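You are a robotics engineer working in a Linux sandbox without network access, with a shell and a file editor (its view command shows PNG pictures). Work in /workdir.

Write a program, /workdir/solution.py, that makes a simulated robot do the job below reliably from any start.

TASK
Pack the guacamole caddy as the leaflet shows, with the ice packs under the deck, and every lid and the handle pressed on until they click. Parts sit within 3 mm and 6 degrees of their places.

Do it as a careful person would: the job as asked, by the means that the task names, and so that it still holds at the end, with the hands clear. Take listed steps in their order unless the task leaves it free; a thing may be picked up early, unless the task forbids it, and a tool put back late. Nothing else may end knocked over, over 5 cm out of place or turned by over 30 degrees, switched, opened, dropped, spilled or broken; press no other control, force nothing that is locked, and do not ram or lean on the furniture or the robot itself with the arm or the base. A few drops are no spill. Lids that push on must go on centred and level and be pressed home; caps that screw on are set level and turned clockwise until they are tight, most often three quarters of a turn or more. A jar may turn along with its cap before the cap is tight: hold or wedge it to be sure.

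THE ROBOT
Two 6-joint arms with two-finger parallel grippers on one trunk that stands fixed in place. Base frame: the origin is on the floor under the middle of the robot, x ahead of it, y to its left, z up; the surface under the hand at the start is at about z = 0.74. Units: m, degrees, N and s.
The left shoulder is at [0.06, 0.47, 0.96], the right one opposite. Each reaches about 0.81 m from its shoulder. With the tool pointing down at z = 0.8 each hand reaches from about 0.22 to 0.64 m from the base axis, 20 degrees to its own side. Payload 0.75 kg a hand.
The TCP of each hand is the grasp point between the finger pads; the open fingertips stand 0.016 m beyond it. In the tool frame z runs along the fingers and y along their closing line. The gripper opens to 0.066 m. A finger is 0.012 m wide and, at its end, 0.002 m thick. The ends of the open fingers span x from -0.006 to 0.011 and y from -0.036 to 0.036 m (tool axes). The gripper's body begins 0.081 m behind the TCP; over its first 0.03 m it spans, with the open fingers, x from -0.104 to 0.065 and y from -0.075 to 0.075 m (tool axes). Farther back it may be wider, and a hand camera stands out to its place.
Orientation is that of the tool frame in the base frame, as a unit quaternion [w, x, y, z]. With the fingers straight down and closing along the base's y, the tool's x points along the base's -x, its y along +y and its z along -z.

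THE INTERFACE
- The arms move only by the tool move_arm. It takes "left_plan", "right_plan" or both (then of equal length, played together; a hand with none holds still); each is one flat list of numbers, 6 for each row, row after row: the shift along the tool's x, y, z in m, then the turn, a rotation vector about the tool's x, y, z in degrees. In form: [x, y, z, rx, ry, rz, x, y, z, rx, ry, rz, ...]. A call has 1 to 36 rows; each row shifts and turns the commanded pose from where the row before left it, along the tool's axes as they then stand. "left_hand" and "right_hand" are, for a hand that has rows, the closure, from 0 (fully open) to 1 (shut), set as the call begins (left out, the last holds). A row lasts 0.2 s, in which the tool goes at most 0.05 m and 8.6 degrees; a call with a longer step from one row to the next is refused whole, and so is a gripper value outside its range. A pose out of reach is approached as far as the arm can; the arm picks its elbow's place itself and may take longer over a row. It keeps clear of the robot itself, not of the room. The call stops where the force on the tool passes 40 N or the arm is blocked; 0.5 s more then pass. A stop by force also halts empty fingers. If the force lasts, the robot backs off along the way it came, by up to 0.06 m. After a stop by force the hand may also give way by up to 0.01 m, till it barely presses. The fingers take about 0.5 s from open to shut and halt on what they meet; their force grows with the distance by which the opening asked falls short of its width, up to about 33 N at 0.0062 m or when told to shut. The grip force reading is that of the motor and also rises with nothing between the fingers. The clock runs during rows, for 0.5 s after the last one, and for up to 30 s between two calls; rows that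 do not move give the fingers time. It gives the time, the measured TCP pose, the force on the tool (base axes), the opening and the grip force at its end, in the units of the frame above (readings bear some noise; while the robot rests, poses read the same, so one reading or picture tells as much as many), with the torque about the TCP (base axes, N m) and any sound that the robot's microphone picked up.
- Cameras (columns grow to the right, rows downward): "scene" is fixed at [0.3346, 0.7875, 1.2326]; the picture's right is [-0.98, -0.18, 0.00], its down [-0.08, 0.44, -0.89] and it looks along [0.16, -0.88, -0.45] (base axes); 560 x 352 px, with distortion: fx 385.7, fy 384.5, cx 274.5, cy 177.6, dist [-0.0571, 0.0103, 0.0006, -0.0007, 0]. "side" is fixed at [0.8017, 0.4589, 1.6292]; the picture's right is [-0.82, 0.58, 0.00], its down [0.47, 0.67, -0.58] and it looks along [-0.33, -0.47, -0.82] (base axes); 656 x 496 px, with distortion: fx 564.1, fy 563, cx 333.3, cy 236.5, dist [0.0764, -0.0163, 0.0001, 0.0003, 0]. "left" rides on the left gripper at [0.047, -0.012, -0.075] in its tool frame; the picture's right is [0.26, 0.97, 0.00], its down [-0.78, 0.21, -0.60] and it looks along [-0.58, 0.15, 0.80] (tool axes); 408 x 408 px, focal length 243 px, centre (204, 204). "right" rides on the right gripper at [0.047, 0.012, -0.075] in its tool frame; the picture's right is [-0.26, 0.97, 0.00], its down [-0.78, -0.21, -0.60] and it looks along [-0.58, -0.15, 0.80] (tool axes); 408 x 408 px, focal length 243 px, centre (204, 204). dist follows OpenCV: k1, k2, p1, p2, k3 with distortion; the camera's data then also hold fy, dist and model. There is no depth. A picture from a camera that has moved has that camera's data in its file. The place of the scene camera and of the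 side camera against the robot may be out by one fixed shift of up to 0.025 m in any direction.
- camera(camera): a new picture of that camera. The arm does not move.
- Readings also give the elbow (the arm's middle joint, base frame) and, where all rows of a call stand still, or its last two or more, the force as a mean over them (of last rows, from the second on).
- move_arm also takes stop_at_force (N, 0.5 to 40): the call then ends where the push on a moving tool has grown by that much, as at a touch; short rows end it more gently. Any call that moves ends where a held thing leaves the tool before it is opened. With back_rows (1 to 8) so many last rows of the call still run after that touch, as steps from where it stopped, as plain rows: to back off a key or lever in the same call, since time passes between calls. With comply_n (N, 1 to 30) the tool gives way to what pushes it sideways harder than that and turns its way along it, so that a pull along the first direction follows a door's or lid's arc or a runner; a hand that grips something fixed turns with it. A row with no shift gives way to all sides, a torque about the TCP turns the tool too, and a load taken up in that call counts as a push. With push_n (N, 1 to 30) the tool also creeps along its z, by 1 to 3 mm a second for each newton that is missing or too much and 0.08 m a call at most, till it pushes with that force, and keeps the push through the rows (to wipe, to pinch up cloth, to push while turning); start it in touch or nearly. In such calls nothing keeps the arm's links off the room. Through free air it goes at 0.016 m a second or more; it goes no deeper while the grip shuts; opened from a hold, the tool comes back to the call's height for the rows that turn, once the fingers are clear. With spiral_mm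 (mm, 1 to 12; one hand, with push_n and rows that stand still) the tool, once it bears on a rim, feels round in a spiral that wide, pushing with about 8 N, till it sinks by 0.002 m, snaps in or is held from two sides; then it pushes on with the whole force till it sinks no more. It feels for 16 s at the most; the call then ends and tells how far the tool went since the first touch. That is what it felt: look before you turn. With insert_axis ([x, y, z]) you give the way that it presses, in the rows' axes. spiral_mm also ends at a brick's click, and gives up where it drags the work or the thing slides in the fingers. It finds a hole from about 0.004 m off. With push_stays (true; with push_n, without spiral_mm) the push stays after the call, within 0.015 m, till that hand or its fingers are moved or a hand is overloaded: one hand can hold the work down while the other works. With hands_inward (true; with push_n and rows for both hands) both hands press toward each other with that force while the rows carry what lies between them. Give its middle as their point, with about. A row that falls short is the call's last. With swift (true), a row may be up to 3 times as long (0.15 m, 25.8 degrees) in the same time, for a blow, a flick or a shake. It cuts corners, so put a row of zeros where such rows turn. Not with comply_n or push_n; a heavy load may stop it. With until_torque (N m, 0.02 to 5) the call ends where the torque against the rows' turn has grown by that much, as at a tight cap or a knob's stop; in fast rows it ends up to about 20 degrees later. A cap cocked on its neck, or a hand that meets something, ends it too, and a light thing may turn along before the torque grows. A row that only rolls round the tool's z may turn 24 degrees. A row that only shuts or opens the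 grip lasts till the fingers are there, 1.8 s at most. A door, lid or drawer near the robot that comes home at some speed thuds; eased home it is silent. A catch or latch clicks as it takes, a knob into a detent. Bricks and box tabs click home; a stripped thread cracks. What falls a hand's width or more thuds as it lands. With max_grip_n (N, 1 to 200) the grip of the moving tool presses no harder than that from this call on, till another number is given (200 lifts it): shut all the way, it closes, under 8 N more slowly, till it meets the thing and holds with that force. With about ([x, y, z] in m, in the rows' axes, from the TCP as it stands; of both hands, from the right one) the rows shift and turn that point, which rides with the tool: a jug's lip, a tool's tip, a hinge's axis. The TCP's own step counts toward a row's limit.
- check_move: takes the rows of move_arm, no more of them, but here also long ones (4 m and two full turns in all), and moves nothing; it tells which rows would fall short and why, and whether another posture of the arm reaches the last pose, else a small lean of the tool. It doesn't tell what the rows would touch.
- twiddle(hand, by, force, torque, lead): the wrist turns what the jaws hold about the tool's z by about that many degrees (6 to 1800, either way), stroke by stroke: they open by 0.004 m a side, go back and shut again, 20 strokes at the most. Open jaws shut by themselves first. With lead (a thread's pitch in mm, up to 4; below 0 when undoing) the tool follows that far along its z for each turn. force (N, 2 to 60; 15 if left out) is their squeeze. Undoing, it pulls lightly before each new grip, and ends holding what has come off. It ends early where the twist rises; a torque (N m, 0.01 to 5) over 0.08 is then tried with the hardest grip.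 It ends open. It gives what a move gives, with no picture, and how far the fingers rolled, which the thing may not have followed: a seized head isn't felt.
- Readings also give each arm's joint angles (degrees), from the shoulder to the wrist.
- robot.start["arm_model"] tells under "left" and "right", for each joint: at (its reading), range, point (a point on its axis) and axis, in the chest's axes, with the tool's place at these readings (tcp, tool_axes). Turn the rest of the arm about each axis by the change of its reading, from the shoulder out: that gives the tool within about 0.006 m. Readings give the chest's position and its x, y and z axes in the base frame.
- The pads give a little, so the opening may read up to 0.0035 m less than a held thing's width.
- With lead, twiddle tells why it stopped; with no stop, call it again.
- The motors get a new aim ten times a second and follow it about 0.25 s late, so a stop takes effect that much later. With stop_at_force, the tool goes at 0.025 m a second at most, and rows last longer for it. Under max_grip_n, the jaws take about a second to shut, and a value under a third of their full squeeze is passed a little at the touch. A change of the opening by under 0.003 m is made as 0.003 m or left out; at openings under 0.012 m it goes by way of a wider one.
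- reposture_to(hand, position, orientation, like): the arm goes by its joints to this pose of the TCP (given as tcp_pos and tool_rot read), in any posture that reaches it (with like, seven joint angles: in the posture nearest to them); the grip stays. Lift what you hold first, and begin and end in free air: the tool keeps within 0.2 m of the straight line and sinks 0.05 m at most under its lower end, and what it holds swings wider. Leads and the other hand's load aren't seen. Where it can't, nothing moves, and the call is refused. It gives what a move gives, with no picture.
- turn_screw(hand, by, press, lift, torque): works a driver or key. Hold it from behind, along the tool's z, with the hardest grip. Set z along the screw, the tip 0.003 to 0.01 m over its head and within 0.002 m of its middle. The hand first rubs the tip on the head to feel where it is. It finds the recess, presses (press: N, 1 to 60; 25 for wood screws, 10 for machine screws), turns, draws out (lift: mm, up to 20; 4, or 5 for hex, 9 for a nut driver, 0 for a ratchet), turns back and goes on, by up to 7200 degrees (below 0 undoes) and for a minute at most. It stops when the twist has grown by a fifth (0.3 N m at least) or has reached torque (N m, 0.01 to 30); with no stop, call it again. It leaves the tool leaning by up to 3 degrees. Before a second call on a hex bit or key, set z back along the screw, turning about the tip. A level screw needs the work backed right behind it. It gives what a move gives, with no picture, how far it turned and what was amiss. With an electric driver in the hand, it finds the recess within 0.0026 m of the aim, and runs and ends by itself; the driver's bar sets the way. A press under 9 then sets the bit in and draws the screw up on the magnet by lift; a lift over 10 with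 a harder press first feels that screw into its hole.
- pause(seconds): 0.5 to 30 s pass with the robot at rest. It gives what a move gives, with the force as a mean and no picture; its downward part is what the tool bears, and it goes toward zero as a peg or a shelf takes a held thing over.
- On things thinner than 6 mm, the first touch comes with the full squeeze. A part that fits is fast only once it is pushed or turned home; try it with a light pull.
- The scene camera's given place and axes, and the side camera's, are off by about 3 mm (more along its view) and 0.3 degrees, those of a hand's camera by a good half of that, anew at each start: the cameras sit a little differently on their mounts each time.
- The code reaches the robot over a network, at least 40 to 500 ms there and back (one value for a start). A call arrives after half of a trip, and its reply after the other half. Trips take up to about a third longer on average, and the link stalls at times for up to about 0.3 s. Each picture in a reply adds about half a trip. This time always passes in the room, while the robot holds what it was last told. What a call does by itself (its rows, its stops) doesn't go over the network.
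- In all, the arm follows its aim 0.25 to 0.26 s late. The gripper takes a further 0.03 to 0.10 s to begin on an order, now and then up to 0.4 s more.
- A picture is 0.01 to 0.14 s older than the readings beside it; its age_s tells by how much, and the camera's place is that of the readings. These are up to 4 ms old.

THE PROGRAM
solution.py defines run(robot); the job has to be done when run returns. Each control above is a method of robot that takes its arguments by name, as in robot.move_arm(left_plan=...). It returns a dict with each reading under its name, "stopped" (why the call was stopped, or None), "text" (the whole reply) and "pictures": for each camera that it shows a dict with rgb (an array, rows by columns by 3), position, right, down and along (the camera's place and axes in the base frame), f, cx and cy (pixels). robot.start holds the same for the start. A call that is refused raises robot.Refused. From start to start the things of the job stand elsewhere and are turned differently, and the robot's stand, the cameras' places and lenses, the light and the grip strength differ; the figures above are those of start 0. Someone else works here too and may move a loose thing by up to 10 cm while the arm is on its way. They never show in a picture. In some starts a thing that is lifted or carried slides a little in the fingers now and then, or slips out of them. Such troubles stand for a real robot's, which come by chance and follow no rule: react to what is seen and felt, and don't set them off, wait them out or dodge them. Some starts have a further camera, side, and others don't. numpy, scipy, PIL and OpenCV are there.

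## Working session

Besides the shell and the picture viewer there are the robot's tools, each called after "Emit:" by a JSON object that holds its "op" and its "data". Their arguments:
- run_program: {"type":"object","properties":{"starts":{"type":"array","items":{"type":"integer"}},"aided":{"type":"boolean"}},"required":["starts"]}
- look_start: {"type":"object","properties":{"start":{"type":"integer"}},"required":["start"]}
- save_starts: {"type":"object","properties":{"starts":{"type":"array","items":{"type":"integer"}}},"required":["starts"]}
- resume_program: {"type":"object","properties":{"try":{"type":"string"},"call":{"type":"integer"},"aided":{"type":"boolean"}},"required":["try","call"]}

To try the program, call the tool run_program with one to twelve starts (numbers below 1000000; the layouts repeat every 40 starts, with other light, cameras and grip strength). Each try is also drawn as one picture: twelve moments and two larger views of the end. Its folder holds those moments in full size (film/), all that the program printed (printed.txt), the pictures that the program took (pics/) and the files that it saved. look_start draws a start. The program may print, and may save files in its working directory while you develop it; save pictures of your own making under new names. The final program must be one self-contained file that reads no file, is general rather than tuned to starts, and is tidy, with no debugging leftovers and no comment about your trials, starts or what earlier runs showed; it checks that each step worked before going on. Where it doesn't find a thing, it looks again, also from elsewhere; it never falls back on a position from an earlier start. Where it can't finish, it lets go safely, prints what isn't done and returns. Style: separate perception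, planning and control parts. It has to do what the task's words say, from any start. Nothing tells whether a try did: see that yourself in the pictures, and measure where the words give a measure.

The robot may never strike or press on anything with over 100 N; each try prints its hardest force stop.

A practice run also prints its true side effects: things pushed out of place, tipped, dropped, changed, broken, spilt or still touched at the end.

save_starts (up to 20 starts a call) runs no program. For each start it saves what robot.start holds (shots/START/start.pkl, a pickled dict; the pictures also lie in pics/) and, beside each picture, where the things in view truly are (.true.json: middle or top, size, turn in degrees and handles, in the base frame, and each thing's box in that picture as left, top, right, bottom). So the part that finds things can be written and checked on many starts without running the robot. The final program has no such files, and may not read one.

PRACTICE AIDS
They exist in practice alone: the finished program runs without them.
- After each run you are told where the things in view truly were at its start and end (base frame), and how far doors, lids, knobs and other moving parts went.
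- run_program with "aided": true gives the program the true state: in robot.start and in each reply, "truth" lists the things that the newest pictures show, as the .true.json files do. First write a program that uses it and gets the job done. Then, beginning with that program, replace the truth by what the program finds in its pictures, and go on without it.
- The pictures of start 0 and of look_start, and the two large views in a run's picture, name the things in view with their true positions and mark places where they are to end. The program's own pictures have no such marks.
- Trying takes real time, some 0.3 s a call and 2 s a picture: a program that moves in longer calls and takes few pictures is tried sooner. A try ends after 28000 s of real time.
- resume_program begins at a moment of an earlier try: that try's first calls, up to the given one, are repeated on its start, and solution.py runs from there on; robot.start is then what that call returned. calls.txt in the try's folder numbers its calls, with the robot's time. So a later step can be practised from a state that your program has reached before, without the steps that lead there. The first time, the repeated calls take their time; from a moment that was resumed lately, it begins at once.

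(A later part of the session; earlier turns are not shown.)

```bash
cd /workdir; cat src/g_hands.py src/h_task.py
```

```text
# ======================================================================
# Control: taking, carrying and setting parts
# ======================================================================


class Trouble(Exception):
    """A step did not work out; the text says what was seen or felt."""


LOOSE, SETTLED = spread(5, 1, 1, 5), spread(1, 1, 1, 1)
PARKING = {"left": pointing((0.28, 0.38, 1.02)), "right": pointing((0.28, -0.47, 1.02))}
SQUEEZE = {kind: 18 for kind in ("tub", *CUP_HOLES)}
WEIGHTS = {"ice": 1.2, "deck": 1.8, "tub": 2.5, "handle": 1.2}
# Where to aim, against the middle of a seat, as one attempt follows another.
PROBES = np.array([(0, 0, 0)] * 3 + [(1, 1, 0), (-1, -1, 0), (1, -1, 0), (-1, 1, 0)]) * MM
HOVER = 4 * MM
NEAR, FAR = (0.16, 0.22, 0.28), (0.2, 0.25, 0.3)


def misfit(part, goal):
    """How far a part's foot is off a goal sideways, at the worse end."""
    return np.linalg.norm((carry(part.world(), part.ends()) - carry(goal, part.ends()))[:, :2], axis=1).max()


def above(part, goal):
    return (part.world() - goal)[2, 3]


def fault(part, seat):
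    """What is wrong with the way that a part sits in its seat; None if nothing is."""
    local = inverse(place_of(seat)) @ part.world()
    aside, high = np.hypot(*local[:2, 3]) / MM, local[2, 3] / MM
    askew = max(tilt_of(local), abs(wrap(yaw_of(local), part.period)) if part.period else 0)
    if aside > 2.4 or abs(high) > (1.6 if part.kind == "ice" else 2.4) or askew > 4:
        return f"the {part.kind} sits {aside:.1f} mm aside, {high:.1f} mm high and {askew:.0f} degrees askew"
    return None


class Hands:
    """The moves of both hands, each checked by the cameras and the readings."""

    def __init__(self, scene, planner):
        self.scene, self.planner = scene, planner
        self.load = self.last = self.grasp = self.bite = None

    def check(self, arm):
        stopped = arm.stopped
        if stopped:
            arm.move(np.zeros((2, 6)))
        if self.load and self.grasp.arm is arm and arm.width < self.bite - min(4 * MM, self.bite / 2):
            part, self.load = self.load, None
            self.scene.lose(part)
            arm.friction.weigh(0)
            self.lift(arm, 50 * MM)
            raise Trouble(f"the {part.kind} left the fingers")
        if stopped:
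            self.scene.jolt(arm.world()[:3, 3])
            raise Trouble(f"the {arm.side} hand was stopped: {stopped}")

    def travel(self, arm, goal):
        arm.follow(self.planner.route(arm, goal))
        self.check(arm)

    def lift(self, arm, height):
        arm.glide(self.planner.tucked(arm, raised(arm.world(), height)), 8 * MM)
        self.check(arm)

    def back_off(self, arm, part):
        arm.glide(self.planner.tucked(arm, backed(arm.world(), brink(part, arm.world()) + 45 * MM)), 8 * MM)
        self.check(arm)

    def park(self, arm):
        if distance(arm.world(), PARKING[arm.side]) > 0.06:
            self.travel(arm, PARKING[arm.side])

    def sight(self, arm, part):
        """Takes a picture, and tells whether a part was made out in it."""
        view = self.scene.look(arm)
        if part.found and part.seen_in is not view:
            self.scene.recover(view, part)
        return part.seen_in is view

    def visit(self, arm, point, ranges, views):
        """Takes a free hand's camera to a side of a point that these views don't show; gives that hand, or None."""
        if self.load:
            arm = self.grasp.arm.peer
        else:
            self.park(arm.peer)
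        pose = self.planner.fresh_viewpoint(arm, point, ranges, views)
        if pose is None:
            return None
        if arm.width < WIDEST - 3 * MM:
            self.lift(arm, 20 * MM)
            arm.jaws(WIDEST)
        self.travel(arm, pose)
        return arm

    def inspect(self, part, point, thorough):
        """Looks for a lost part around a point, from three sides if there is a hint of it or if told to be thorough."""
        scene, last, views = self.scene, part.world(), []
        for ranges in (FAR, NEAR, NEAR):
            if arm := self.visit(self.planner.nearer(point), point, ranges, views):
                views.append(scene.look(arm))
                hints = [place for place in scene.patches(views[-1], part) if np.linalg.norm(place - point) < 0.15]
                if part.found:
                    point = part.centre()
                elif hints:
                    point = min(hints, key=lambda place: np.linalg.norm(place - point))
                elif len(views) == 1 and not thorough:
                    return
        scene.lose(part, last)
        if views:
            scene.rummage(views, part, point)

    def seek(self, part):
        """Makes sure where a part is, if that is in doubt: looks where it was, and then all over."""
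        if part.missed:
            point = part.centre()
            if arm := self.visit(self.planner.nearer(point), point, NEAR, []):
                self.sight(arm, part)
            if part.missed:
                self.scene.lose(part)
        for count, point in enumerate(self.planner.round(part.centre())):
            if not part.found:
                self.inspect(part, point, count == 0)
        if not part.found:
            raise Trouble(f"the {part.kind} is nowhere to be seen")

    def settle(self, arm, goal, focus, size, within):
        """Trims a hand's pose by its readings."""
        for _ in range(4):
            step = gap(goal @ frame(focus), arm.world() @ frame(focus))
            if np.linalg.norm(step * [1, 1, 0.3, size / 2, size / 2, size]) < within:
                break
            arm.trim(goal, focus, size)
            self.check(arm)

    def fumble(self, part, grasp, what):
        """Gives up a grasp that has gone wrong."""
        grasp.arm.jaws(grasp.grip.opening * MM)
        self.back_off(grasp.arm, part)
        self.scene.shake(part, LOOSE)
        self.scene.jolt(part.centre())
        part.fumbles.append(grasp.hold)
        raise Trouble(what)

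    def seize(self, part, grasp):
        """Closes a hand on a part, looking twice on the way in."""
        arm, grip, planned = grasp.arm, grasp.grip, part.world()
        self.park(arm.peer)
        arm.jaws(grip.opening * MM)
        depth = brink(part, planned @ grasp.hold)
        self.travel(arm, backed(planned @ grasp.hold, depth + 50 * MM))
        self.scene.loosen(part)
        seen = False
        for height in (depth + 8 * MM, 0):
            seen |= self.sight(arm, part)
            if part.missed or not (seen or height):
                self.scene.lose(part)
                raise Trouble(f"the {part.kind} is not where it was")
            if (np.abs(gap(part.world(), planned)) > spread(15, 15, 12, 12)).any():
                raise Trouble(f"the {part.kind} has moved")
            arm.glide(backed(part.world() @ grasp.hold, height), 8 * MM)
            self.check(arm)
            self.scene.shake(part, SETTLED)
        self.settle(arm, part.world() @ grasp.hold, 0 * Z, 0.03, 1.2 * MM)
        short = (arm.world() - part.world() @ grasp.hold)[:3, 3] @ way_out(arm.world())
        if short > 5 * MM:
            self.fumble(part, grasp, f"the fingers met something {short / MM:.0f} mm short of the {part.kind}")
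        arm.jaws(0, SQUEEZE.get(part.kind, 200))
        if not -5 * MM < arm.width - grip.width * MM < 3 * MM:
            self.fumble(part, grasp, f"the fingers closed to {arm.width / MM:.0f} mm on the {part.kind}")
        part.fumbles.clear()
        self.load = self.last = part
        self.grasp, self.bite, arm.clicked = grasp, arm.width, False
        arm.friction.weigh(WEIGHTS.get(part.kind, 0.5))
        self.scene.pinch(part, arm, grasp.hold)

    def take(self, part, grasp):
        self.seize(part, grasp)
        self.lift(grasp.arm, 45 * MM)
        self.scene.slip(part)
        self.sight(grasp.arm, part)

    def release(self, parent=None, play=7):
        """Opens the fingers by so many millimetres, and draws them up and away."""
        part, (_, arm, grip, _), self.load = self.load, self.grasp, None
        self.scene.attach(part, parent)
        self.scene.shake(part, SETTLED)
        arm.friction.weigh(0)
        arm.jaws((grip.width + (3 if part.kind == "ice" else play)) * MM)
        self.back_off(arm, part)

    def watch(self, carrier, goal):
        """Lets the other hand's camera look on, as long as it is in doubt how the load stands to its carrier."""
        part, arm, base = self.load, self.grasp.arm.peer, self.scene.base
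        if base.missed:
            self.scene.shake(base, LOOSE)
        for _ in range(3):
            doubtful = part.doubt(self.scene.between(part, carrier)) > 0.7 * MM
            if not doubtful or (pose := self.planner.lookout(arm, part, carrier)) is None:
                break
            if arm.width < WIDEST - 3 * MM:
                arm.jaws(WIDEST)
            if distance(pose, arm.world()) > MM:
                self.travel(arm, pose)
            self.sight(arm, part)
        if base.missed or misfit(part, goal()) > 25 * MM:
            self.lift(arm.peer, 40 * MM)
            raise Trouble(f"the place for the {part.kind} is not where it was")

    def align(self, carrier, goal, height):
        """Brings the load over its goal, till a picture shows that it is there."""
        part, arm = self.load, self.grasp.arm
        for _ in range(5):
            self.settle(arm, raised(goal(), height) @ inverse(part.local), part.local[:3, 3], part.size, 0.5 * MM)
            self.scene.slip(part, 0.3)
            self.sight(arm, part)
            self.watch(carrier, goal)
            if misfit(part, goal()) < (1.3 if part.kind == "handle" else 0.7) * MM:
                return

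    def sink(self, goal, mouth):
        """Lowers the load onto its goal in short steps, till it is there or sticks. Below mouth it is guided."""
        part, arm, stalls = self.load, self.grasp.arm, 0
        left = above(part, goal)
        while left > 0.5 * MM:
            aim = raised(goal, max(left - 6 * MM, -MM)) @ inverse(part.local)
            arm.trim(aim, part.local[:3, 3], part.size, True, 2 * stalls)
            self.check(arm)
            before, left = left, above(part, goal)
            if before - left < MM:
                stalls += 1
                if left < 1.5 * MM or stalls > (3 if left < mouth else misfit(part, goal) < 1.2 * MM):
                    break

    def snap(self, goal):
        """Presses the load on, harder each time, till it has clicked. Without a click it must at least be home."""
        part, arm = self.load, self.grasp.arm
        for newtons in (9, 14, 20, 26, 32):
            if not arm.clicked:
                arm.press(newtons, part.world()[:3, 3])
                self.check(arm)
        return arm.clicked or above(part, goal) < 0.5 * MM

    def approach(self, place, depth):
        """Brings the load to just over a place, and gives the likeness of the place that it is turned to."""
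        part, grasp = self.load, self.grasp
        like = self.planner.setting(grasp._replace(hold=inverse(part.local)), part, place())[1]
        if like is None:
            like = self.planner.setting(grasp, part, place())[1]
        if like is None:
            raise Trouble(f"the {part.kind} can't be brought there as it is held")
        self.park(grasp.arm.peer)
        self.travel(grasp.arm, raised(place() @ like, depth + 30 * MM) @ inverse(part.local))
        self.scene.slip(part)
        self.sight(grasp.arm, part)
        return like

    def set_down(self, spot):
        """Puts the load on the table. If it can't be stood there squarely, it has to be found anew."""
        part, arm = self.load, self.grasp.arm
        goal = spot @ self.approach(lambda: spot, 0)
        arm.glide(raised(goal, HOVER) @ inverse(part.local), 8 * MM)
        self.sink(goal, np.inf)
        if tilt_of(goal) > 1 or above(part, goal) > 8 * MM:
            self.release(play=16)
            return self.scene.lose(part)
        self.release()
        self.scene.stand(part, 2 * SETTLED)
        self.sight(arm, part)

    def attempt(self, seat, goal):
        """Lowers the load into a seat once, and tells whether it went home."""
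        part, arm, near = self.load, self.grasp.arm, min(seat.depth / 3, 3 * MM)
        arm.glide(raised(goal(), seat.depth + HOVER) @ inverse(part.local), 8 * MM)
        self.check(arm)
        self.align(seat.carrier, goal, seat.depth + HOVER)
        self.sink(goal(), seat.depth - 3 * MM)
        self.scene.shake(self.scene.base, spread(1, 0, 0, 0.4))
        if seat.snaps:
            return (arm.clicked or above(part, goal()) < seat.depth - 2.5 * MM) and self.snap(goal())
        if part.kind == "ice" and near < above(part, goal()) < seat.depth + HOVER:
            arm.grope()
            self.scene.shake(self.scene.base, spread(4, 0, 0, 1.5))
            self.check(arm)
            if above(part, goal()) < near:
                self.scene.tie(part, seat.carrier, inverse(seat.carrier.world()) @ goal(), 1)
        return above(part, goal()) < near

    def insert(self, seat):
        """Sets the load into a seat, lifting it for another attempt if it catches on the edge, and lets go."""
        part = self.load
        self.scene.shake(self.scene.base, spread(0.5, 0, 0, 0.2))
        like = self.approach(lambda: place_of(seat), seat.depth)
        self.watch(seat.carrier, lambda: place_of(seat) @ like)
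        for probe in PROBES:
            if self.attempt(seat, lambda: place_of(seat) @ frame(probe) @ like):
                return self.release(self.scene.base)
            self.scene.slip(part)
        raise Trouble(f"the {part.kind} sticks {above(part, place_of(seat)) / MM:.0f} mm above its place")

    def seated(self, part, seat):
        """Whether a part that isn't held is in its seat: by its look, or by the click if the seat has a catch."""
        if seat.snaps:
            return self.grasp.arm.clicked and self.last is part and distance(part.world(), place_of(seat)) < 8 * MM
        return not fault(part, seat)

    def verify(self, part, seat):
        """Makes sure that a part sits in its seat, and notes that it does."""
        arm, scene = self.grasp.arm, self.scene
        scene.attach(part, scene.base)
        if seat.snaps and arm.clicked:
            yaw = yaw_of(inverse(place_of(seat)) @ part.world())
            scene.tie(part, seat.carrier, seat.pose @ flat(0, 0, 0, yaw - wrap(yaw, part.period or 1)), 0.3)
            return
        seen = self.sight(arm, part)
        for _ in range(2):
            if not seen or fault(part, seat):
                scene.shake(part, SETTLED)
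                seen = self.visit(arm, part.centre(), NEAR, [scene.views[arm]]) and self.sight(arm, part)
        if not seen:
            scene.lose(part)
            raise Trouble(f"the {part.kind} is not to be seen in its place")
        if fault(part, seat):
            raise Trouble(fault(part, seat))
        scene.level(part, seat.carrier, seat.pose[2, 3])

    def draw(self, base, grasp, goal):
        """Slides the base over the board by its wall."""
        arm = grasp.arm
        self.seize(base, grasp)
        poses = [raised(pose, 1.5 * MM) for pose in self.planner.sweep(base.world(), goal, 18)] + [goal]
        arm.follow([pose @ inverse(base.local) for pose in poses], touching=True)
        self.check(arm)
        self.release()
        self.scene.stand(base, LOOSE / 2)
        self.sight(arm, base)

    def slide(self, part, touch, goal):
        """Slides a flat part along with the tips of the shut fingers."""
        arm, step = touch.arm, (goal[:3, 3] - part.centre()) * [1, 1, 0]
        self.park(arm.peer)
        arm.jaws(WIDEST)
        self.travel(arm, backed(part.world() @ touch.hold, 80 * MM))
        self.sight(arm, part)
        arm.jaws(0)
        start = part.world() @ touch.hold
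        arm.glide(start, 8 * MM)
        arm.follow([frame(step * share) @ start for share in np.r_[0, 0, 0:1.2:10j]], push=5)
        self.check(arm)
        self.lift(arm, 70 * MM)
        self.scene.lose(part)
        self.scene.jolt(part.centre())


# ======================================================================
# The job
# ======================================================================

PATIENCE = 32
SURVEY = {"left": [(0.225, 0.06, 1.08, 0, 0), (0.43, 0.06, 1.0, -10, 18), (0.48, 0.27, 1.0, 0, 14), (0.26, 0.33, 1.05, 0, 0)],
          "right": [(0.26, -0.45, 1.05, 0, 0), (0.48, -0.46, 1.0, 0, 14), (0.46, -0.2, 1.0, 10, 14), (0.225, -0.2, 1.08, 0, 0)]}


class Packer:
    """Works through the leaflet, one step at a time; each step starts from whatever the last one left."""

    def __init__(self, robot):
        self.robot, self.left, self.right = robot, Arm(robot, "left"), Arm(robot, "right")
        self.left.peer, self.right.peer = self.right, self.left
        self.scene = Scene([self.left, self.right])
        self.planner = Planner(self.scene)
        self.hands = Hands(self.scene, self.planner)
        self.seats, self.packed = leaflet(self.scene), []
        self.part, self.berth, self.absent = None, None, []
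        self.effort = self.tries = 0

    def survey(self):
        views = []
        for arm in self.scene.arms:
            for x, y, z, azimuth, pitch in SURVEY[arm.side]:
                arm.glide(self.planner.tucked(arm, pointing((x, y, z), azimuth, pitch)), 0.04)
                views.append(View(arm, arm.picture()))
        self.scene.open_with(views)

    def loose(self):
        return [part for part in self.scene.parts if part not in (self.scene.base, self.hands.load, *self.packed)]

    def account(self):
        """Finds the parts whose place is in doubt. One that was sought in vain waits till it is needed."""
        self.hands.seek(self.scene.base)
        for part in self.loose():
            if not self.hands.load and part not in self.absent:
                try:
                    self.hands.seek(part)
                except Trouble:
                    self.absent.append(part)
                    raise

    def adrift(self):
        """Whether the base is away from where it is to be packed."""
        pose = self.scene.base.world()
        return self.berth is None or distance(pose, self.berth) > 25 * MM or abs(yaw_of(inverse(self.berth) @ pose)) > 8

    def foresee(self, kind):
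        """About where the next part of a kind will sit, once the base is berthed and the parts below it are in."""
        if kind == "base":
            return self.berth if self.adrift() else self.scene.base.world()
        seat = next(seat for seat in self.seats[len(self.packed):] + self.seats if seat.kind == kind)
        return self.foresee(seat.carrier.kind) @ seat.pose

    def staging(self, part, reserved=()):
        """How to put a part on the table, as upright as can be and handy for the right hand; None if there is no way."""
        base, goal, bodies = self.scene.base, self.foresee(part.kind), []
        if part is self.part and not self.adrift():
            goal, bodies = place_of(self.seats[len(self.packed)]), self.scene.bodies(part)
        grasps = [self.hands.grasp] if self.hands.load is part else self.planner.grasps(part, self.scene.arms)
        reserved = [*reserved, *[(base.shape, pose) for pose in self.planner.sweep(base.world(), self.foresee("base"))]]
        plans = (self.planner.relay(part, grasps, self.right, goal, bodies, tip, reserved)
                 for tip in TIPS.get(part.kind, [0]))
        return next((plan for plan in plans if plan), None)

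    def stage(self, part, plan):
        if self.hands.load is not part:
            self.hands.take(part, plan.grasp)
        self.hands.set_down(plan.spot)

    def supposing(self, part, other, place):
        """How a part could be put on the table if another stood at this place, or with None were gone."""
        before = self.scene.save()
        other.parent, other.local, other.found = None, other.world() if place is None else place, place is not None
        plan = self.staging(part)
        self.scene.restore(before)
        return plan

    def move_neighbour(self, part):
        """Clears away one other part that hinders putting a part on the table; False if there is none such."""
        for other in sorted(self.loose(), key=lambda each: distance(each.world(), part.world())):
            near = distance(other.world(), part.world()) < 0.12 + other.size or other.world()[2, 3] < BOARD - 5 * MM
            if other.found and other is not part and near and (plan := self.supposing(part, other, None)):
                hands = [(SHAPES["hand"], pose @ plan.grasp.hold) for pose in (part.world(), plan.spot)]
                if plan := self.staging(other, [(part.shape, plan.spot), *hands]):
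                    self.stage(other, plan)
                    return True
        return False

    def slide_free(self, part):
        """Slides a flat part to where the fingers get round it; False if that can't be done."""
        touches = self.planner.grasps(part, self.scene.arms, TOUCHES)
        for pose in self.planner.slides(part) if touches else []:
            if (touch := self.planner.transfer(part, touches, pose)) and self.supposing(part, part, pose):
                self.hands.slide(part, touch, pose)
                return True
        return False

    def move_base(self, part):
        """Draws the base away from a part, and puts that on the table; False if that wouldn't help."""
        base = self.scene.base
        grasps = self.planner.grasps(base, [self.right])
        for pose in self.planner.sidesteps(base, part):
            if (grasp := self.planner.transfer(base, grasps, pose)) and self.supposing(part, base, pose):
                self.hands.draw(base, grasp, pose)
                if plan := self.staging(part):
                    self.stage(part, plan)
                return True
        return False

    def shift(self, part):
        """Puts a part on the table, or takes a step toward that."""
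        if plan := self.staging(part):
            self.stage(part, plan)
        elif not (self.slide_free(part) or self.move_neighbour(part) or self.move_base(part)):
            part.fumbles.clear()
            raise Trouble(f"the {part.kind} can't be reached")

    def put_aside(self):
        """Frees the hand that holds something."""
        part = self.hands.load
        if part is self.scene.base:
            self.hands.release()
            self.scene.stand(part)
        elif plan := self.staging(part):
            self.stage(part, plan)
        else:
            self.tries = 0
            raise Trouble(f"there is no room to put the {part.kind} down")

    def fetch_base(self):
        """One step toward having the base within the right hand's reach: clears a part away, or draws the base."""
        base = self.scene.base
        self.berth, blocking = self.planner.berth(self.right, base)
        if self.adrift() and blocking:
            return self.shift(blocking[0])
        if self.adrift() and (grasp := self.planner.transfer(base, self.planner.grasps(base, [self.right]), self.berth)):
            self.hands.draw(base, grasp, self.berth)
        self.berth = base.world()

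    def pick_up(self, part, seat):
        """Takes a part for its seat, or first puts it where it is easier to take from."""
        grasp = self.planner.transfer(part, self.planner.grasps(part, self.scene.arms), place_of(seat))
        if grasp is None:
            self.shift(part)
        elif grasp.cost > 11 and (plan := self.staging(part)) and plan.onward < grasp.cost - 2:
            self.stage(part, plan)
        else:
            self.tries = 0
            self.hands.take(part, grasp)

    def fill(self, seat):
        """One step toward filling a seat: brings a part into it, or nearer."""
        part = self.part = self.part or min((each for each in self.loose() if each.kind == seat.kind),
                                            key=lambda each: (not each.found, each.world()[0, 3]))
        if not self.hands.load:
            self.hands.seek(part)
            if not self.hands.seated(part, seat):
                self.pick_up(part, seat)
                if not self.hands.load:
                    return
        if self.hands.load:
            self.tries += 1
            self.hands.insert(seat)
        self.hands.verify(part, seat)
        self.packed.append(part)
        self.part, self.effort = None, 0

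    def step(self):
        if self.scene.ground is None:
            return self.survey()
        if self.hands.load and (self.hands.load is not self.part or self.tries >= 2):
            return self.put_aside()
        self.account()
        if self.adrift() and not self.hands.load:
            self.fetch_base()
        else:
            self.fill(self.seats[len(self.packed)])

    def work(self):
        while len(self.packed) < len(self.seats) and self.effort < PATIENCE:
            self.effort += 1
            try:
                self.step()
            except (Trouble, self.robot.Refused) as trouble:
                print(f"Trying again: {trouble}")
                self.effort += 2

    def finish(self):
        """Leaves the hands empty and clear, and says what is left undone."""
        for action in (self.put_aside, self.hands.release):
            if self.hands.load:
                with suppress(Trouble, self.robot.Refused):
                    action()
        for arm in self.scene.arms:
            with suppress(Trouble, self.robot.Refused):
                self.hands.park(arm)
        undone = [seat.kind for seat in self.seats[len(self.packed):]]
        print(f"Not packed: {', '.join(undone)}." if undone else "The caddy is packed.")


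def run(robot):
    packer = Packer(robot)
    packer.work()
    packer.finish()
```

```bash
cd /workdir; cat src/e_planning.py
```

```text
# ======================================================================
# Planning
# ======================================================================

# A way for the fingers to take a part (mm, degrees): the middle of the bite, the way that the hand faces, the width
# between the pads, the height of the fingertips, how far up the pads the bite lies, the opening to come with,
# how much of a makeshift it is, and how the hand may lean sideways and tip forward.
Grip = namedtuple("Grip", "at heading width floor depth opening cost leans pitches",
                  defaults=(0, (0,), (0, 5, 10, 15, 20, 25, 30, 35, 39, 42, 45, 48, 51)))
ASLANT, ACROSS = (-45, -30, -15, 0, 15, 30, 45), (-90, -65, -55, -45, 55, 65, 90)
GRIPS = {
    "base": [Grip((-78.5, y), heading, 3, floor, depth, opening, cost) for y in (-80, -40, 0) for heading in (90, -90)
             for floor, depth, opening, cost in ((42, 7, 26, 0), (53, 2, 10, 4))],
    "deck": [Grip(at, heading + flip, width, 1.5, 3, width + 16, abs(at[0]) / 15) for flip in (0, 180)
             for at, heading, width in (((0, -16), 90, 26), ((-36, -52), 0, 26), ((36, -52), 0, 26), ((-36, 32), 0, 50))],
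    "ice": [Grip((0, 0), 90, 55, 7.5, 3, 66, 0, (0, 5, -5)), Grip((0, 0), 90, 55, 10, 3, 60, 4, (0, 5, -5)),
            *[Grip((0, y), 90, 55, 2, 3, 61, 12, (0, 8, -8), ASLANT) for y in (-30, 0, 30)]],
    "tub": [Grip((0, 0), 90, 54, 33, 7, 66, 0, (0, 5, -5)),
            *[Grip((0, y), 90, 54, 34, 5, 62, 12, (0, 7, -7), ASLANT) for y in (-20, 0, 20)],
            Grip((-22, 0), 90, 50, -2.8, 4, 64, 12, (-90,), ASLANT)],
    "cover": [Grip((0, 0), 90, 13, 12, 6, 36)],
    "lid": [Grip((0, 0), 0, 16, 11.5, 6, 36)],
    "shaker": [Grip((0, 0), 0, 23, 76, 9, 42), Grip((0, 0), 0, 23, 68, 5, 36, 2, (0,), ACROSS)],
    "handle": [Grip((0, 0), 90, 22, 124, 11, 44, 0, (0, 10, -10, 20, -20)),
               Grip((0, 0), 90, 22, 120.5, 7, 32, 6, (80, 90, -80, -90), ASLANT)],
    **{colour: [Grip((0, 0), 0, 50, 33, 8, 66), Grip((0, 0), 0, 50, 32, 8, 64, 2, (0,), ACROSS)] for colour in CUP_HOLES},
}
# Shut fingers on top of a flat part, to slide it.
TOUCHES = {"ice": [Grip((0, 0), heading, 0, 18, 0, 0, 0, (0, 15, -15), (0, 15, 30)) for heading in (0, 90)]}
# How far a part may be tipped about its y axis as it is set down, if it can't be stood upright. A tub drops onto its
# foot from there, and the handle can only lie.
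TIPS = {"tub": (0, 28), "shaker": (0, 90), "handle": (90, 55), **{colour: (0, 90) for colour in CUP_HOLES}}
RISE = 70 * MM
# A place for a part: its pose on a carrier, the depth from the first possible touch, and whether it must click.
Seat = namedtuple("Seat", "kind carrier pose depth snaps")
# A way to hold a part: the tool's pose in the part's frame.
Grasp = namedtuple("Grasp", "cost arm grip hold")
# A stop on the table: the grasp that brings a part there, its pose there, and the cost of bringing it on.
Relay = namedtuple("Relay", "grasp spot onward")


def leaflet(scene):
    """The seats in the order of the leaflet's steps."""
    base, deck, tub = (scene.of_kind(kind)[0] for kind in ("base", "deck", "tub"))
    cups = [scene.of_kind(colour)[0] for colour in CUP_HOLES]

    def seat(kind, carrier, at, height, depth, yaw=0, snaps=False):
        return Seat(kind, carrier, flat(at[0] * MM, at[1] * MM, height * MM, yaw), depth * MM, snaps)

    return [*[seat("ice", base, (0, side * ICE_POCKET), 4, 5, 90) for side in SIDES],
            seat("deck", base, (0, 0), 44, 13),
            seat("tub", deck, TUB_SLOT, -19, 27, 90),
            *[seat(each.kind, deck, CUP_HOLES[each.kind], -18, 26) for each in cups],
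            seat("cover", tub, (0, 0), 44, 6, snaps=True),
            *[seat("lid", each, (0, 0), 44, 6, snaps=True) for each in cups],
            seat("shaker", deck, SHAKER_HOLE, -40, 48),
            seat("handle", base, (0, 0), 28, 29, snaps=True)]


def place_of(seat):
    return seat.carrier.world() @ seat.pose if seat.carrier else seat.pose


def lattice(low, high, spacing):
    """Points on the faces of a box (mm)."""
    points = np.array(list(product(*[np.linspace(a, b, int((b - a) / spacing) + 2) for a, b in zip(low, high)])))
    return points[((points == low) | (points == high)).any(1)] * MM


def finger_points():
    rings = [FINGER[:4] + (FINGER[4:] - FINGER[:4]) * share for share in np.linspace(0, 1, 17)]
    return np.concatenate([*rings, *[(ring + ring[[2, 3, 0, 1]]) / 2 for ring in rings], CARRIAGE])


FINGER_POINTS = finger_points()
BODY_POINTS = np.concatenate([
    lattice((-35, -76, -100), (20, 76, -75), 18), lattice((40, -26, -100), (65, 26, -71), 14),
    lattice((-104, -40, -111), (-45, 40, -90), 22), lattice((-120, -40, -145), (-45, 40, -111), 22),
    lattice((-45, -40, -220), (45, 40, -100), 35)])
BODY_MARGIN = 6 * MM


def holding(grip, pitch, lean):
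    rot = pointing(0, grip.heading, pitch, lean)[:3, :3]
    tips = np.concatenate([jaw(FINGER[:4], grip.width * MM, side) for side in SIDES]) @ rot.T
    bite = rot @ (2.8, 0, 16 - grip.depth) * MM
    return frame(np.r_[np.multiply(grip.at, MM) - bite[:2], grip.floor * MM - tips[:, 2].min()], rot)


def way_out(hand):
    """The direction in which a hand leaves a part: upward, as far as its fingers allow."""
    return unit(Z - hand[2, 1] * hand[:3, 1] - abs(hand[2, 1]) * hand[:3, 2])


def backed(hand, length):
    return frame(hand[:3, 3] + length * way_out(hand), hand[:3, :3])


def brink(part, hand):
    """How far a hand has to back off a part till its fingertips are clear of it."""
    tips = carry(hand, np.concatenate([jaw(FINGER[:4], WIDEST / 2, side) for side in SIDES]))
    return (carry(part.world(), part.shape.hull) @ way_out(hand)).max() - (tips @ way_out(hand)).min()


def likenesses(part):
    """The turns that leave a part as it is."""
    return [flat(0, 0, 0, yaw) for yaw in range(0, 360, part.period or 15)]


class Planner:
    """Chooses grasps, resting places, viewpoints and routes from what the scene holds."""

    def __init__(self, scene):
        self.scene = scene

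    @staticmethod
    def room(points, bodies):
        return rooms(points, bodies).min()

    def fixtures(self):
        return [(SHAPES["ground"], self.scene.ground.board), (SHAPES["stand"], np.eye(4))]

    def hand_room(self, pose, opening, bodies):
        """The least gap between a hand and these bodies; the fingers may come as near to the table as they like."""
        fingers = carry(pose, np.concatenate([jaw(FINGER_POINTS, opening, side) for side in SIDES]))
        if self.room(fingers, self.fixtures()) < -MM:
            return -MM
        return min(self.room(fingers, bodies), self.room(carry(pose, BODY_POINTS), [*bodies, *self.fixtures()]) - BODY_MARGIN)

    @staticmethod
    def strain(arm, pose, rise):
        """What it costs an arm to work at a pose and that far above it; infinite out of reach."""
        q = arm.joints(pose)
        slack = arm.linkage.slack(q)
        if slack > 0:
            slack = min(slack, arm.linkage.slack(arm.joints(raised(pose, rise))))
        return np.inf if slack <= 0 else abs(q[5]) / 120 + 10 / (slack + 2)

    def bite_room(self, pose, width, opening, bodies):
        """The least gap between these bodies and the fingertips, as they close from an opening to a width."""
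        tips = [jaw(FINGER[:4], each, side) for each in np.arange(width, opening + MM, 3 * MM) for side in SIDES]
        return self.room(carry(pose, np.concatenate(tips)), bodies)

    def best_turn(self, arm, part, pose, hold, widths, bodies, limit=np.inf, margin=0):
        """The cost of the easiest of a part's likenesses for a hand with this hold, and that likeness."""
        best = np.inf, None
        turns = [(self.strain(arm, pose @ like @ hold, RISE), like) for like in likenesses(part)]
        for cost, like in sorted(turns, key=lambda each: each[0]):
            if cost >= min(best[0], limit):
                break
            room = self.hand_room(pose @ like @ hold, widths[1] * MM, bodies) / MM
            cost += 10 / (max(room, 0) + 2) + 3 * sum(np.allclose(like @ hold, each) for each in part.fumbles)
            if (room > margin and cost < min(best[0], limit)
                    and self.bite_room(pose @ like @ hold, *np.multiply(widths, MM), bodies) > 0):
                best = cost, like
        return best

    @staticmethod
    def styles(part, grips=GRIPS):
        """The ways to hold a part, each with its cost."""
        return [(grip.cost + abs(pitch) / 12 + abs(lean) / 15, grip, holding(grip, pitch, lean))
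                for grip in grips.get(part.kind, []) for pitch in grip.pitches for lean in grip.leans]

    def grasps(self, part, arms, grips=GRIPS):
        """All the ways in which these arms can take a part, the easiest first. After a fumble they need more room."""
        bodies, found, margin = self.scene.bodies(part), [], 1.5 * len(part.fumbles)
        for arm, (cost, grip, hold) in product(arms, self.styles(part, grips)):
            extra, like = self.best_turn(arm, part, part.world(), hold, (grip.width, grip.opening), bodies, margin=margin)
            if like is not None:
                found.append(Grasp(cost + extra, arm, grip, like @ hold))
        return sorted(found, key=lambda grasp: grasp.cost)

    def setting(self, grasp, part, goal, limit=np.inf):
        """The cost of setting a part down at a goal, and the likeness of the goal to aim for."""
        widths = grasp.grip.width, grasp.grip.width + 2
        return self.best_turn(grasp.arm, part, goal, grasp.hold, widths, self.scene.bodies(part), limit)

    def transfer(self, part, grasps, goal, limit=np.inf):
        """The best of these grasps for bringing a part to a goal, or None."""
        best = None
        for grasp in grasps:
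            if grasp.cost < limit:
                cost = grasp.cost + self.setting(grasp, part, goal, limit - grasp.cost)[0]
                if cost < limit:
                    best, limit = grasp._replace(cost=cost), cost
        return best

    def spots(self, part, tip, reserved):
        """Free places on the bare table for a part that is tipped that far, each with the room around it."""
        ground, attitude = self.scene.ground, frame(rot=turn(Y, tip))
        clearance = ground.clearance(self.scene.bodies(part) + reserved)
        attitude = raised(attitude, -carry(attitude, part.shape.points)[:, 2].min())
        hull = carry(attitude, part.shape.hull)
        step = 0.01 if part.size > 0.1 else 0.03
        places = np.array(list(product(np.arange(0.24, 0.44, step), np.arange(-0.52, 0.3, 0.03), [TABLE])))
        for yaw in range(0, 360, 30) if tip else range(0, part.period or 1, 15):
            gaps = sample(clearance, ground.cells(places[:, None] + hull @ turn(Z, yaw).T)).min(1)
            for place, room in zip(places[gaps > 14 * MM], gaps[gaps > 14 * MM]):
                yield flat(*place, yaw) @ attitude, min(room, 50 * MM)

    def relay(self, part, grasps, arm, goal, bodies, tip, reserved):
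        """How to put a part down so that an arm can bring it on to a goal among bodies; None if it can't be."""
        onward = [Grasp(cost + self.best_turn(arm, part, goal, hold, [grip.width] * 2, bodies)[0], arm, grip, hold)
                  for cost, grip, hold in self.styles(part) if tip < 45 or abs(hold[2, 2]) < 0.8]
        onward = sorted(onward, key=lambda grasp: grasp.cost)[:8]
        fall = frame(rot=turn(Y, 90 * round(tip / 90) - tip))
        # The middle of the table is kept for what has to pass from one hand to the other.
        passing = all(grasp.arm is not arm for grasp in grasps)
        options = [(40 * max(spot[1, 3] + 0.3, 0) * (not passing) + 30 * max(0.33 - spot[0, 3], 0) + 0.06 / room
                    + 2 * distance(spot, part.world()), spot) for spot, room in self.spots(part, tip, reserved)]
        best = np.inf, None
        for cost, spot in sorted(options, key=lambda option: option[0]):
            if not grasps or not cost + grasps[0].cost + onward[0].cost + 2 < best[0]:
                break
            first = self.transfer(part, grasps[:12], spot, best[0] - cost - onward[0].cost)
            second = first and self.transfer(part, onward, raised(spot @ fall, 15 * MM * (tip % 90 > 0)),
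                                             best[0] - cost - first.cost)
            if second:
                best = cost + first.cost + second.cost, Relay(first, spot, second.cost)
        return best[1]

    @staticmethod
    def sweep(start, end, count=7):
        step = gap(end, start)
        return [nudged(start, step * share) for share in np.linspace(0, 1, count)]

    def in_the_way(self, base, poses):
        return [part for part in self.scene.parts if part.found and part is not base and part.parent is not base
                and self.room(carry(part.world(), part.shape.hull), [(base.shape, pose) for pose in poses]) < 14 * MM]

    def stretch(self, arm, pose):
        """How far the arm has to reach out to the farthest seat of a base at this pose."""
        seats = carry(pose, np.array([(*at, 0) for at in (*CUP_HOLES.values(), TUB_SLOT, (0, -ICE_POCKET))]) * MM)
        return np.linalg.norm((seats - arm.linkage.shoulder)[:, :2], axis=1).max()

    def firm(self, pose):
        """Whether the base would stand firm on the board at this pose."""
        return self.scene.ground.beyond(carry(pose, [(0, SOCKET * MM, 0), (-70 * MM, 0, 0)])).max() < -12 * MM

    def berth(self, arm, base):
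        """Where to draw the base so that an arm reaches all its seats with little to clear, and what is in the way."""
        start, (x, y), options = base.world(), self.scene.ground.board[:2, 3], []
        for dx, dy, yaw in product(np.arange(-0.15, 0.04, 0.01), np.arange(-0.08, 0.041, 0.01), range(0, 31, 10)):
            pose = flat(x + dx, y + dy, BOARD, yaw)
            if self.firm(pose):
                options.append((100 * max(self.stretch(arm, pose) - 0.58, 0) + 5 * distance(pose, start) - yaw / 30, pose))
        best = np.inf, start, []
        for cost, pose in sorted(options, key=lambda option: option[0]):
            if cost > best[0]:
                break
            blocking = self.in_the_way(base, self.sweep(start, pose)[1:])
            cost += sum(50 if part.kind == "deck" else 2.5 for part in blocking)
            if cost < best[0]:
                best = cost, pose, blocking
        return best[1:]

    def sidesteps(self, base, part):
        """Places near by that the base can be drawn to without touching anything, those away from a part first."""
        start = base.world()
        steps = [turn(Z, bearing) @ X * length for length, bearing in product((0.03, 0.05), range(0, 360, 30))]
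        for step in sorted(steps, key=lambda step: step @ unit(part.centre() - base.centre())):
            pose = frame(step) @ start
            if self.firm(pose) and not self.in_the_way(base, [pose]):
                yield pose

    def slides(self, part):
        """Places near by where a flat part would lie with more room round it than now, the roomiest first."""
        shape, bodies = part.shape, self.scene.bodies(part) + self.fixtures()
        lowest = carry(part.world(), shape.points)[:, 2].min()
        start, top = flat(*part.centre()[:2], lowest, yaw_of(part.world())), shape.hull[shape.hull[:, 2] > 0.7 * shape.high[2]]
        poses = [frame(turn(Z, bearing) @ X * length) @ start for length in (0.015, 0.03) for bearing in range(0, 360, 30)]
        gaps = np.array([np.minimum(rooms(carry(pose, top), bodies), 25 * MM) for pose in [start, *poses]])
        return [poses[index] for index in np.argsort(-gaps[1:].mean(1))[:8] if gaps[1 + index].min() > max(gaps[0].min(), 0)]

    def tucked(self, arm, pose):
        """The pose, drawn toward the shoulder as far as it takes to reach it."""
        inward = unit((arm.linkage.shoulder - pose[:3, 3]) * [1, 1, 0])
        for _ in range(20):
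            if arm.joints(pose)[2] > arm.linkage.low[2]:
                break
            pose = nudged(pose, np.r_[5 * MM * inward, 0, 0, 0])
        return pose

    def route(self, arm, goal):
        """Poses from the hand to a goal: as low as clears everything with its load, and higher while a part is lost."""
        start = arm.world()
        held = [part for part in self.scene.parts if part.parent is arm]
        bodies = self.scene.around(arm, *held) + self.fixtures()

        def room(pose):
            return min([self.hand_room(pose, arm.width, bodies)]
                       + [self.room(carry(pose @ part.local, part.shape.hull), bodies) for part in held])

        needed = min(15 * MM, room(start) - 2 * MM, room(goal) - 2 * MM)
        floor = 0 if all(part.found for part in self.scene.parts) else BOARD + 0.15
        poses = arm.path(start, goal, 0.03)
        if all(room(pose) > needed and pose[2, 3] > floor for pose in poses):
            return poses
        for level in max(start[2, 3], goal[2, 3], floor) + np.arange(0, 0.25, 0.02):
            over = [self.tucked(arm, raised(pose, level - pose[2, 3])) for pose in (start, goal)]
            poses = arm.path(*over, 0.03)
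            if all(room(pose) > 15 * MM for pose in poses):
                break
        return arm.path(start, over[0], 0.02) + over[:1] + poses + over[1:] + arm.path(over[1], goal, 0.02)

    def fresh_viewpoint(self, arm, target, ranges, views):
        """A pose that shows a point from another side than these views do; None if there is none."""
        sides = np.reshape([unit(view.pose[:3, 3] - target) for view in views], (-1, 3))
        return next((pose for pose in self.viewpoints(arm, target, ranges)
                     if (sides @ unit((pose @ arm.lens)[:3, 3] - target) < np.cos(np.radians(20))).all()), None)

    def viewpoints(self, arm, target, ranges):
        """Poses that show a point in the free half of the picture, the handiest first."""
        bearing = np.degrees(np.arctan2(*(target - arm.linkage.shoulder)[1::-1]))
        options = sorted(product(ranges, range(-5, 56, 15), range(-60, 61, 20)),
                         key=lambda option: 20 * option[0] + abs(option[1] - 25) / 30 + abs(option[2]) / 20)
        bodies, (*_, other) = self.scene.bodies(), self.scene.around(arm)
        for reach, pitch, swing in options:
            pose = pointing(target, bearing + swing, pitch) @ frame((0.02, 0, -reach))
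            if (arm.linkage.slack(arm.joints(pose)) > 2 and self.hand_room(pose, WIDEST, bodies) > 25 * MM
                    and self.hand_room(pose, WIDEST, [other]) > 50 * MM):
                yield pose

    def lookout(self, arm, part, carrier):
        """The viewpoint that would tell most of how a part in the other hand stands to its carrier; None if none helps."""
        scene, view = self.scene, copy(self.scene.views[arm])
        view.opening = WIDEST
        view.refresh()
        known, base = scene.between(part, carrier), scene.base
        shift = transport((part.world() - base.world())[:3, 3])
        sights = [(each.shape, each.world(), scene.around(arm, each)) for each in (part, base)]
        vague = [np.diag(spread(size, size, size / 3, size / 3) ** -2) for size in (30, 1.5)]
        poses = [pose for end in np.unique(np.r_[part.ends(), [0 * Z]], axis=0)
                 for pose in self.viewpoints(arm, carry(part.world(), end), (0.12, 0.17, 0.24))]
        best = 0.85 * part.doubt(known), None
        for pose in [arm.world()] + poses:
            view.pose = pose @ arm.lens
            of_part, of_base = (np.linalg.inv(view.promise(*sight) + info) for sight, info in zip(sights, vague))
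            left = known - known @ np.linalg.solve(known + of_part + shift @ of_base @ shift.T, known)
            cost = part.doubt(left) * (1 + min(distance(pose, arm.world()), 0.15))
            if cost < best[0]:
                best = cost, pose
        return best[1]

    def nearer(self, point):
        return min(self.scene.arms, key=lambda arm: np.linalg.norm(point - arm.linkage.shoulder))

    def round(self, near):
        """A point, and then points all over the work area, the nearest first."""
        points = carry(self.scene.ground.board, list(product((-0.27, -0.1, 0.06), np.linspace(-0.44, 0.44, 6), [0.02])))
        return [np.r_[near[:2], BOARD + 0.02], *sorted(points, key=lambda point: np.linalg.norm(point - near))]
```

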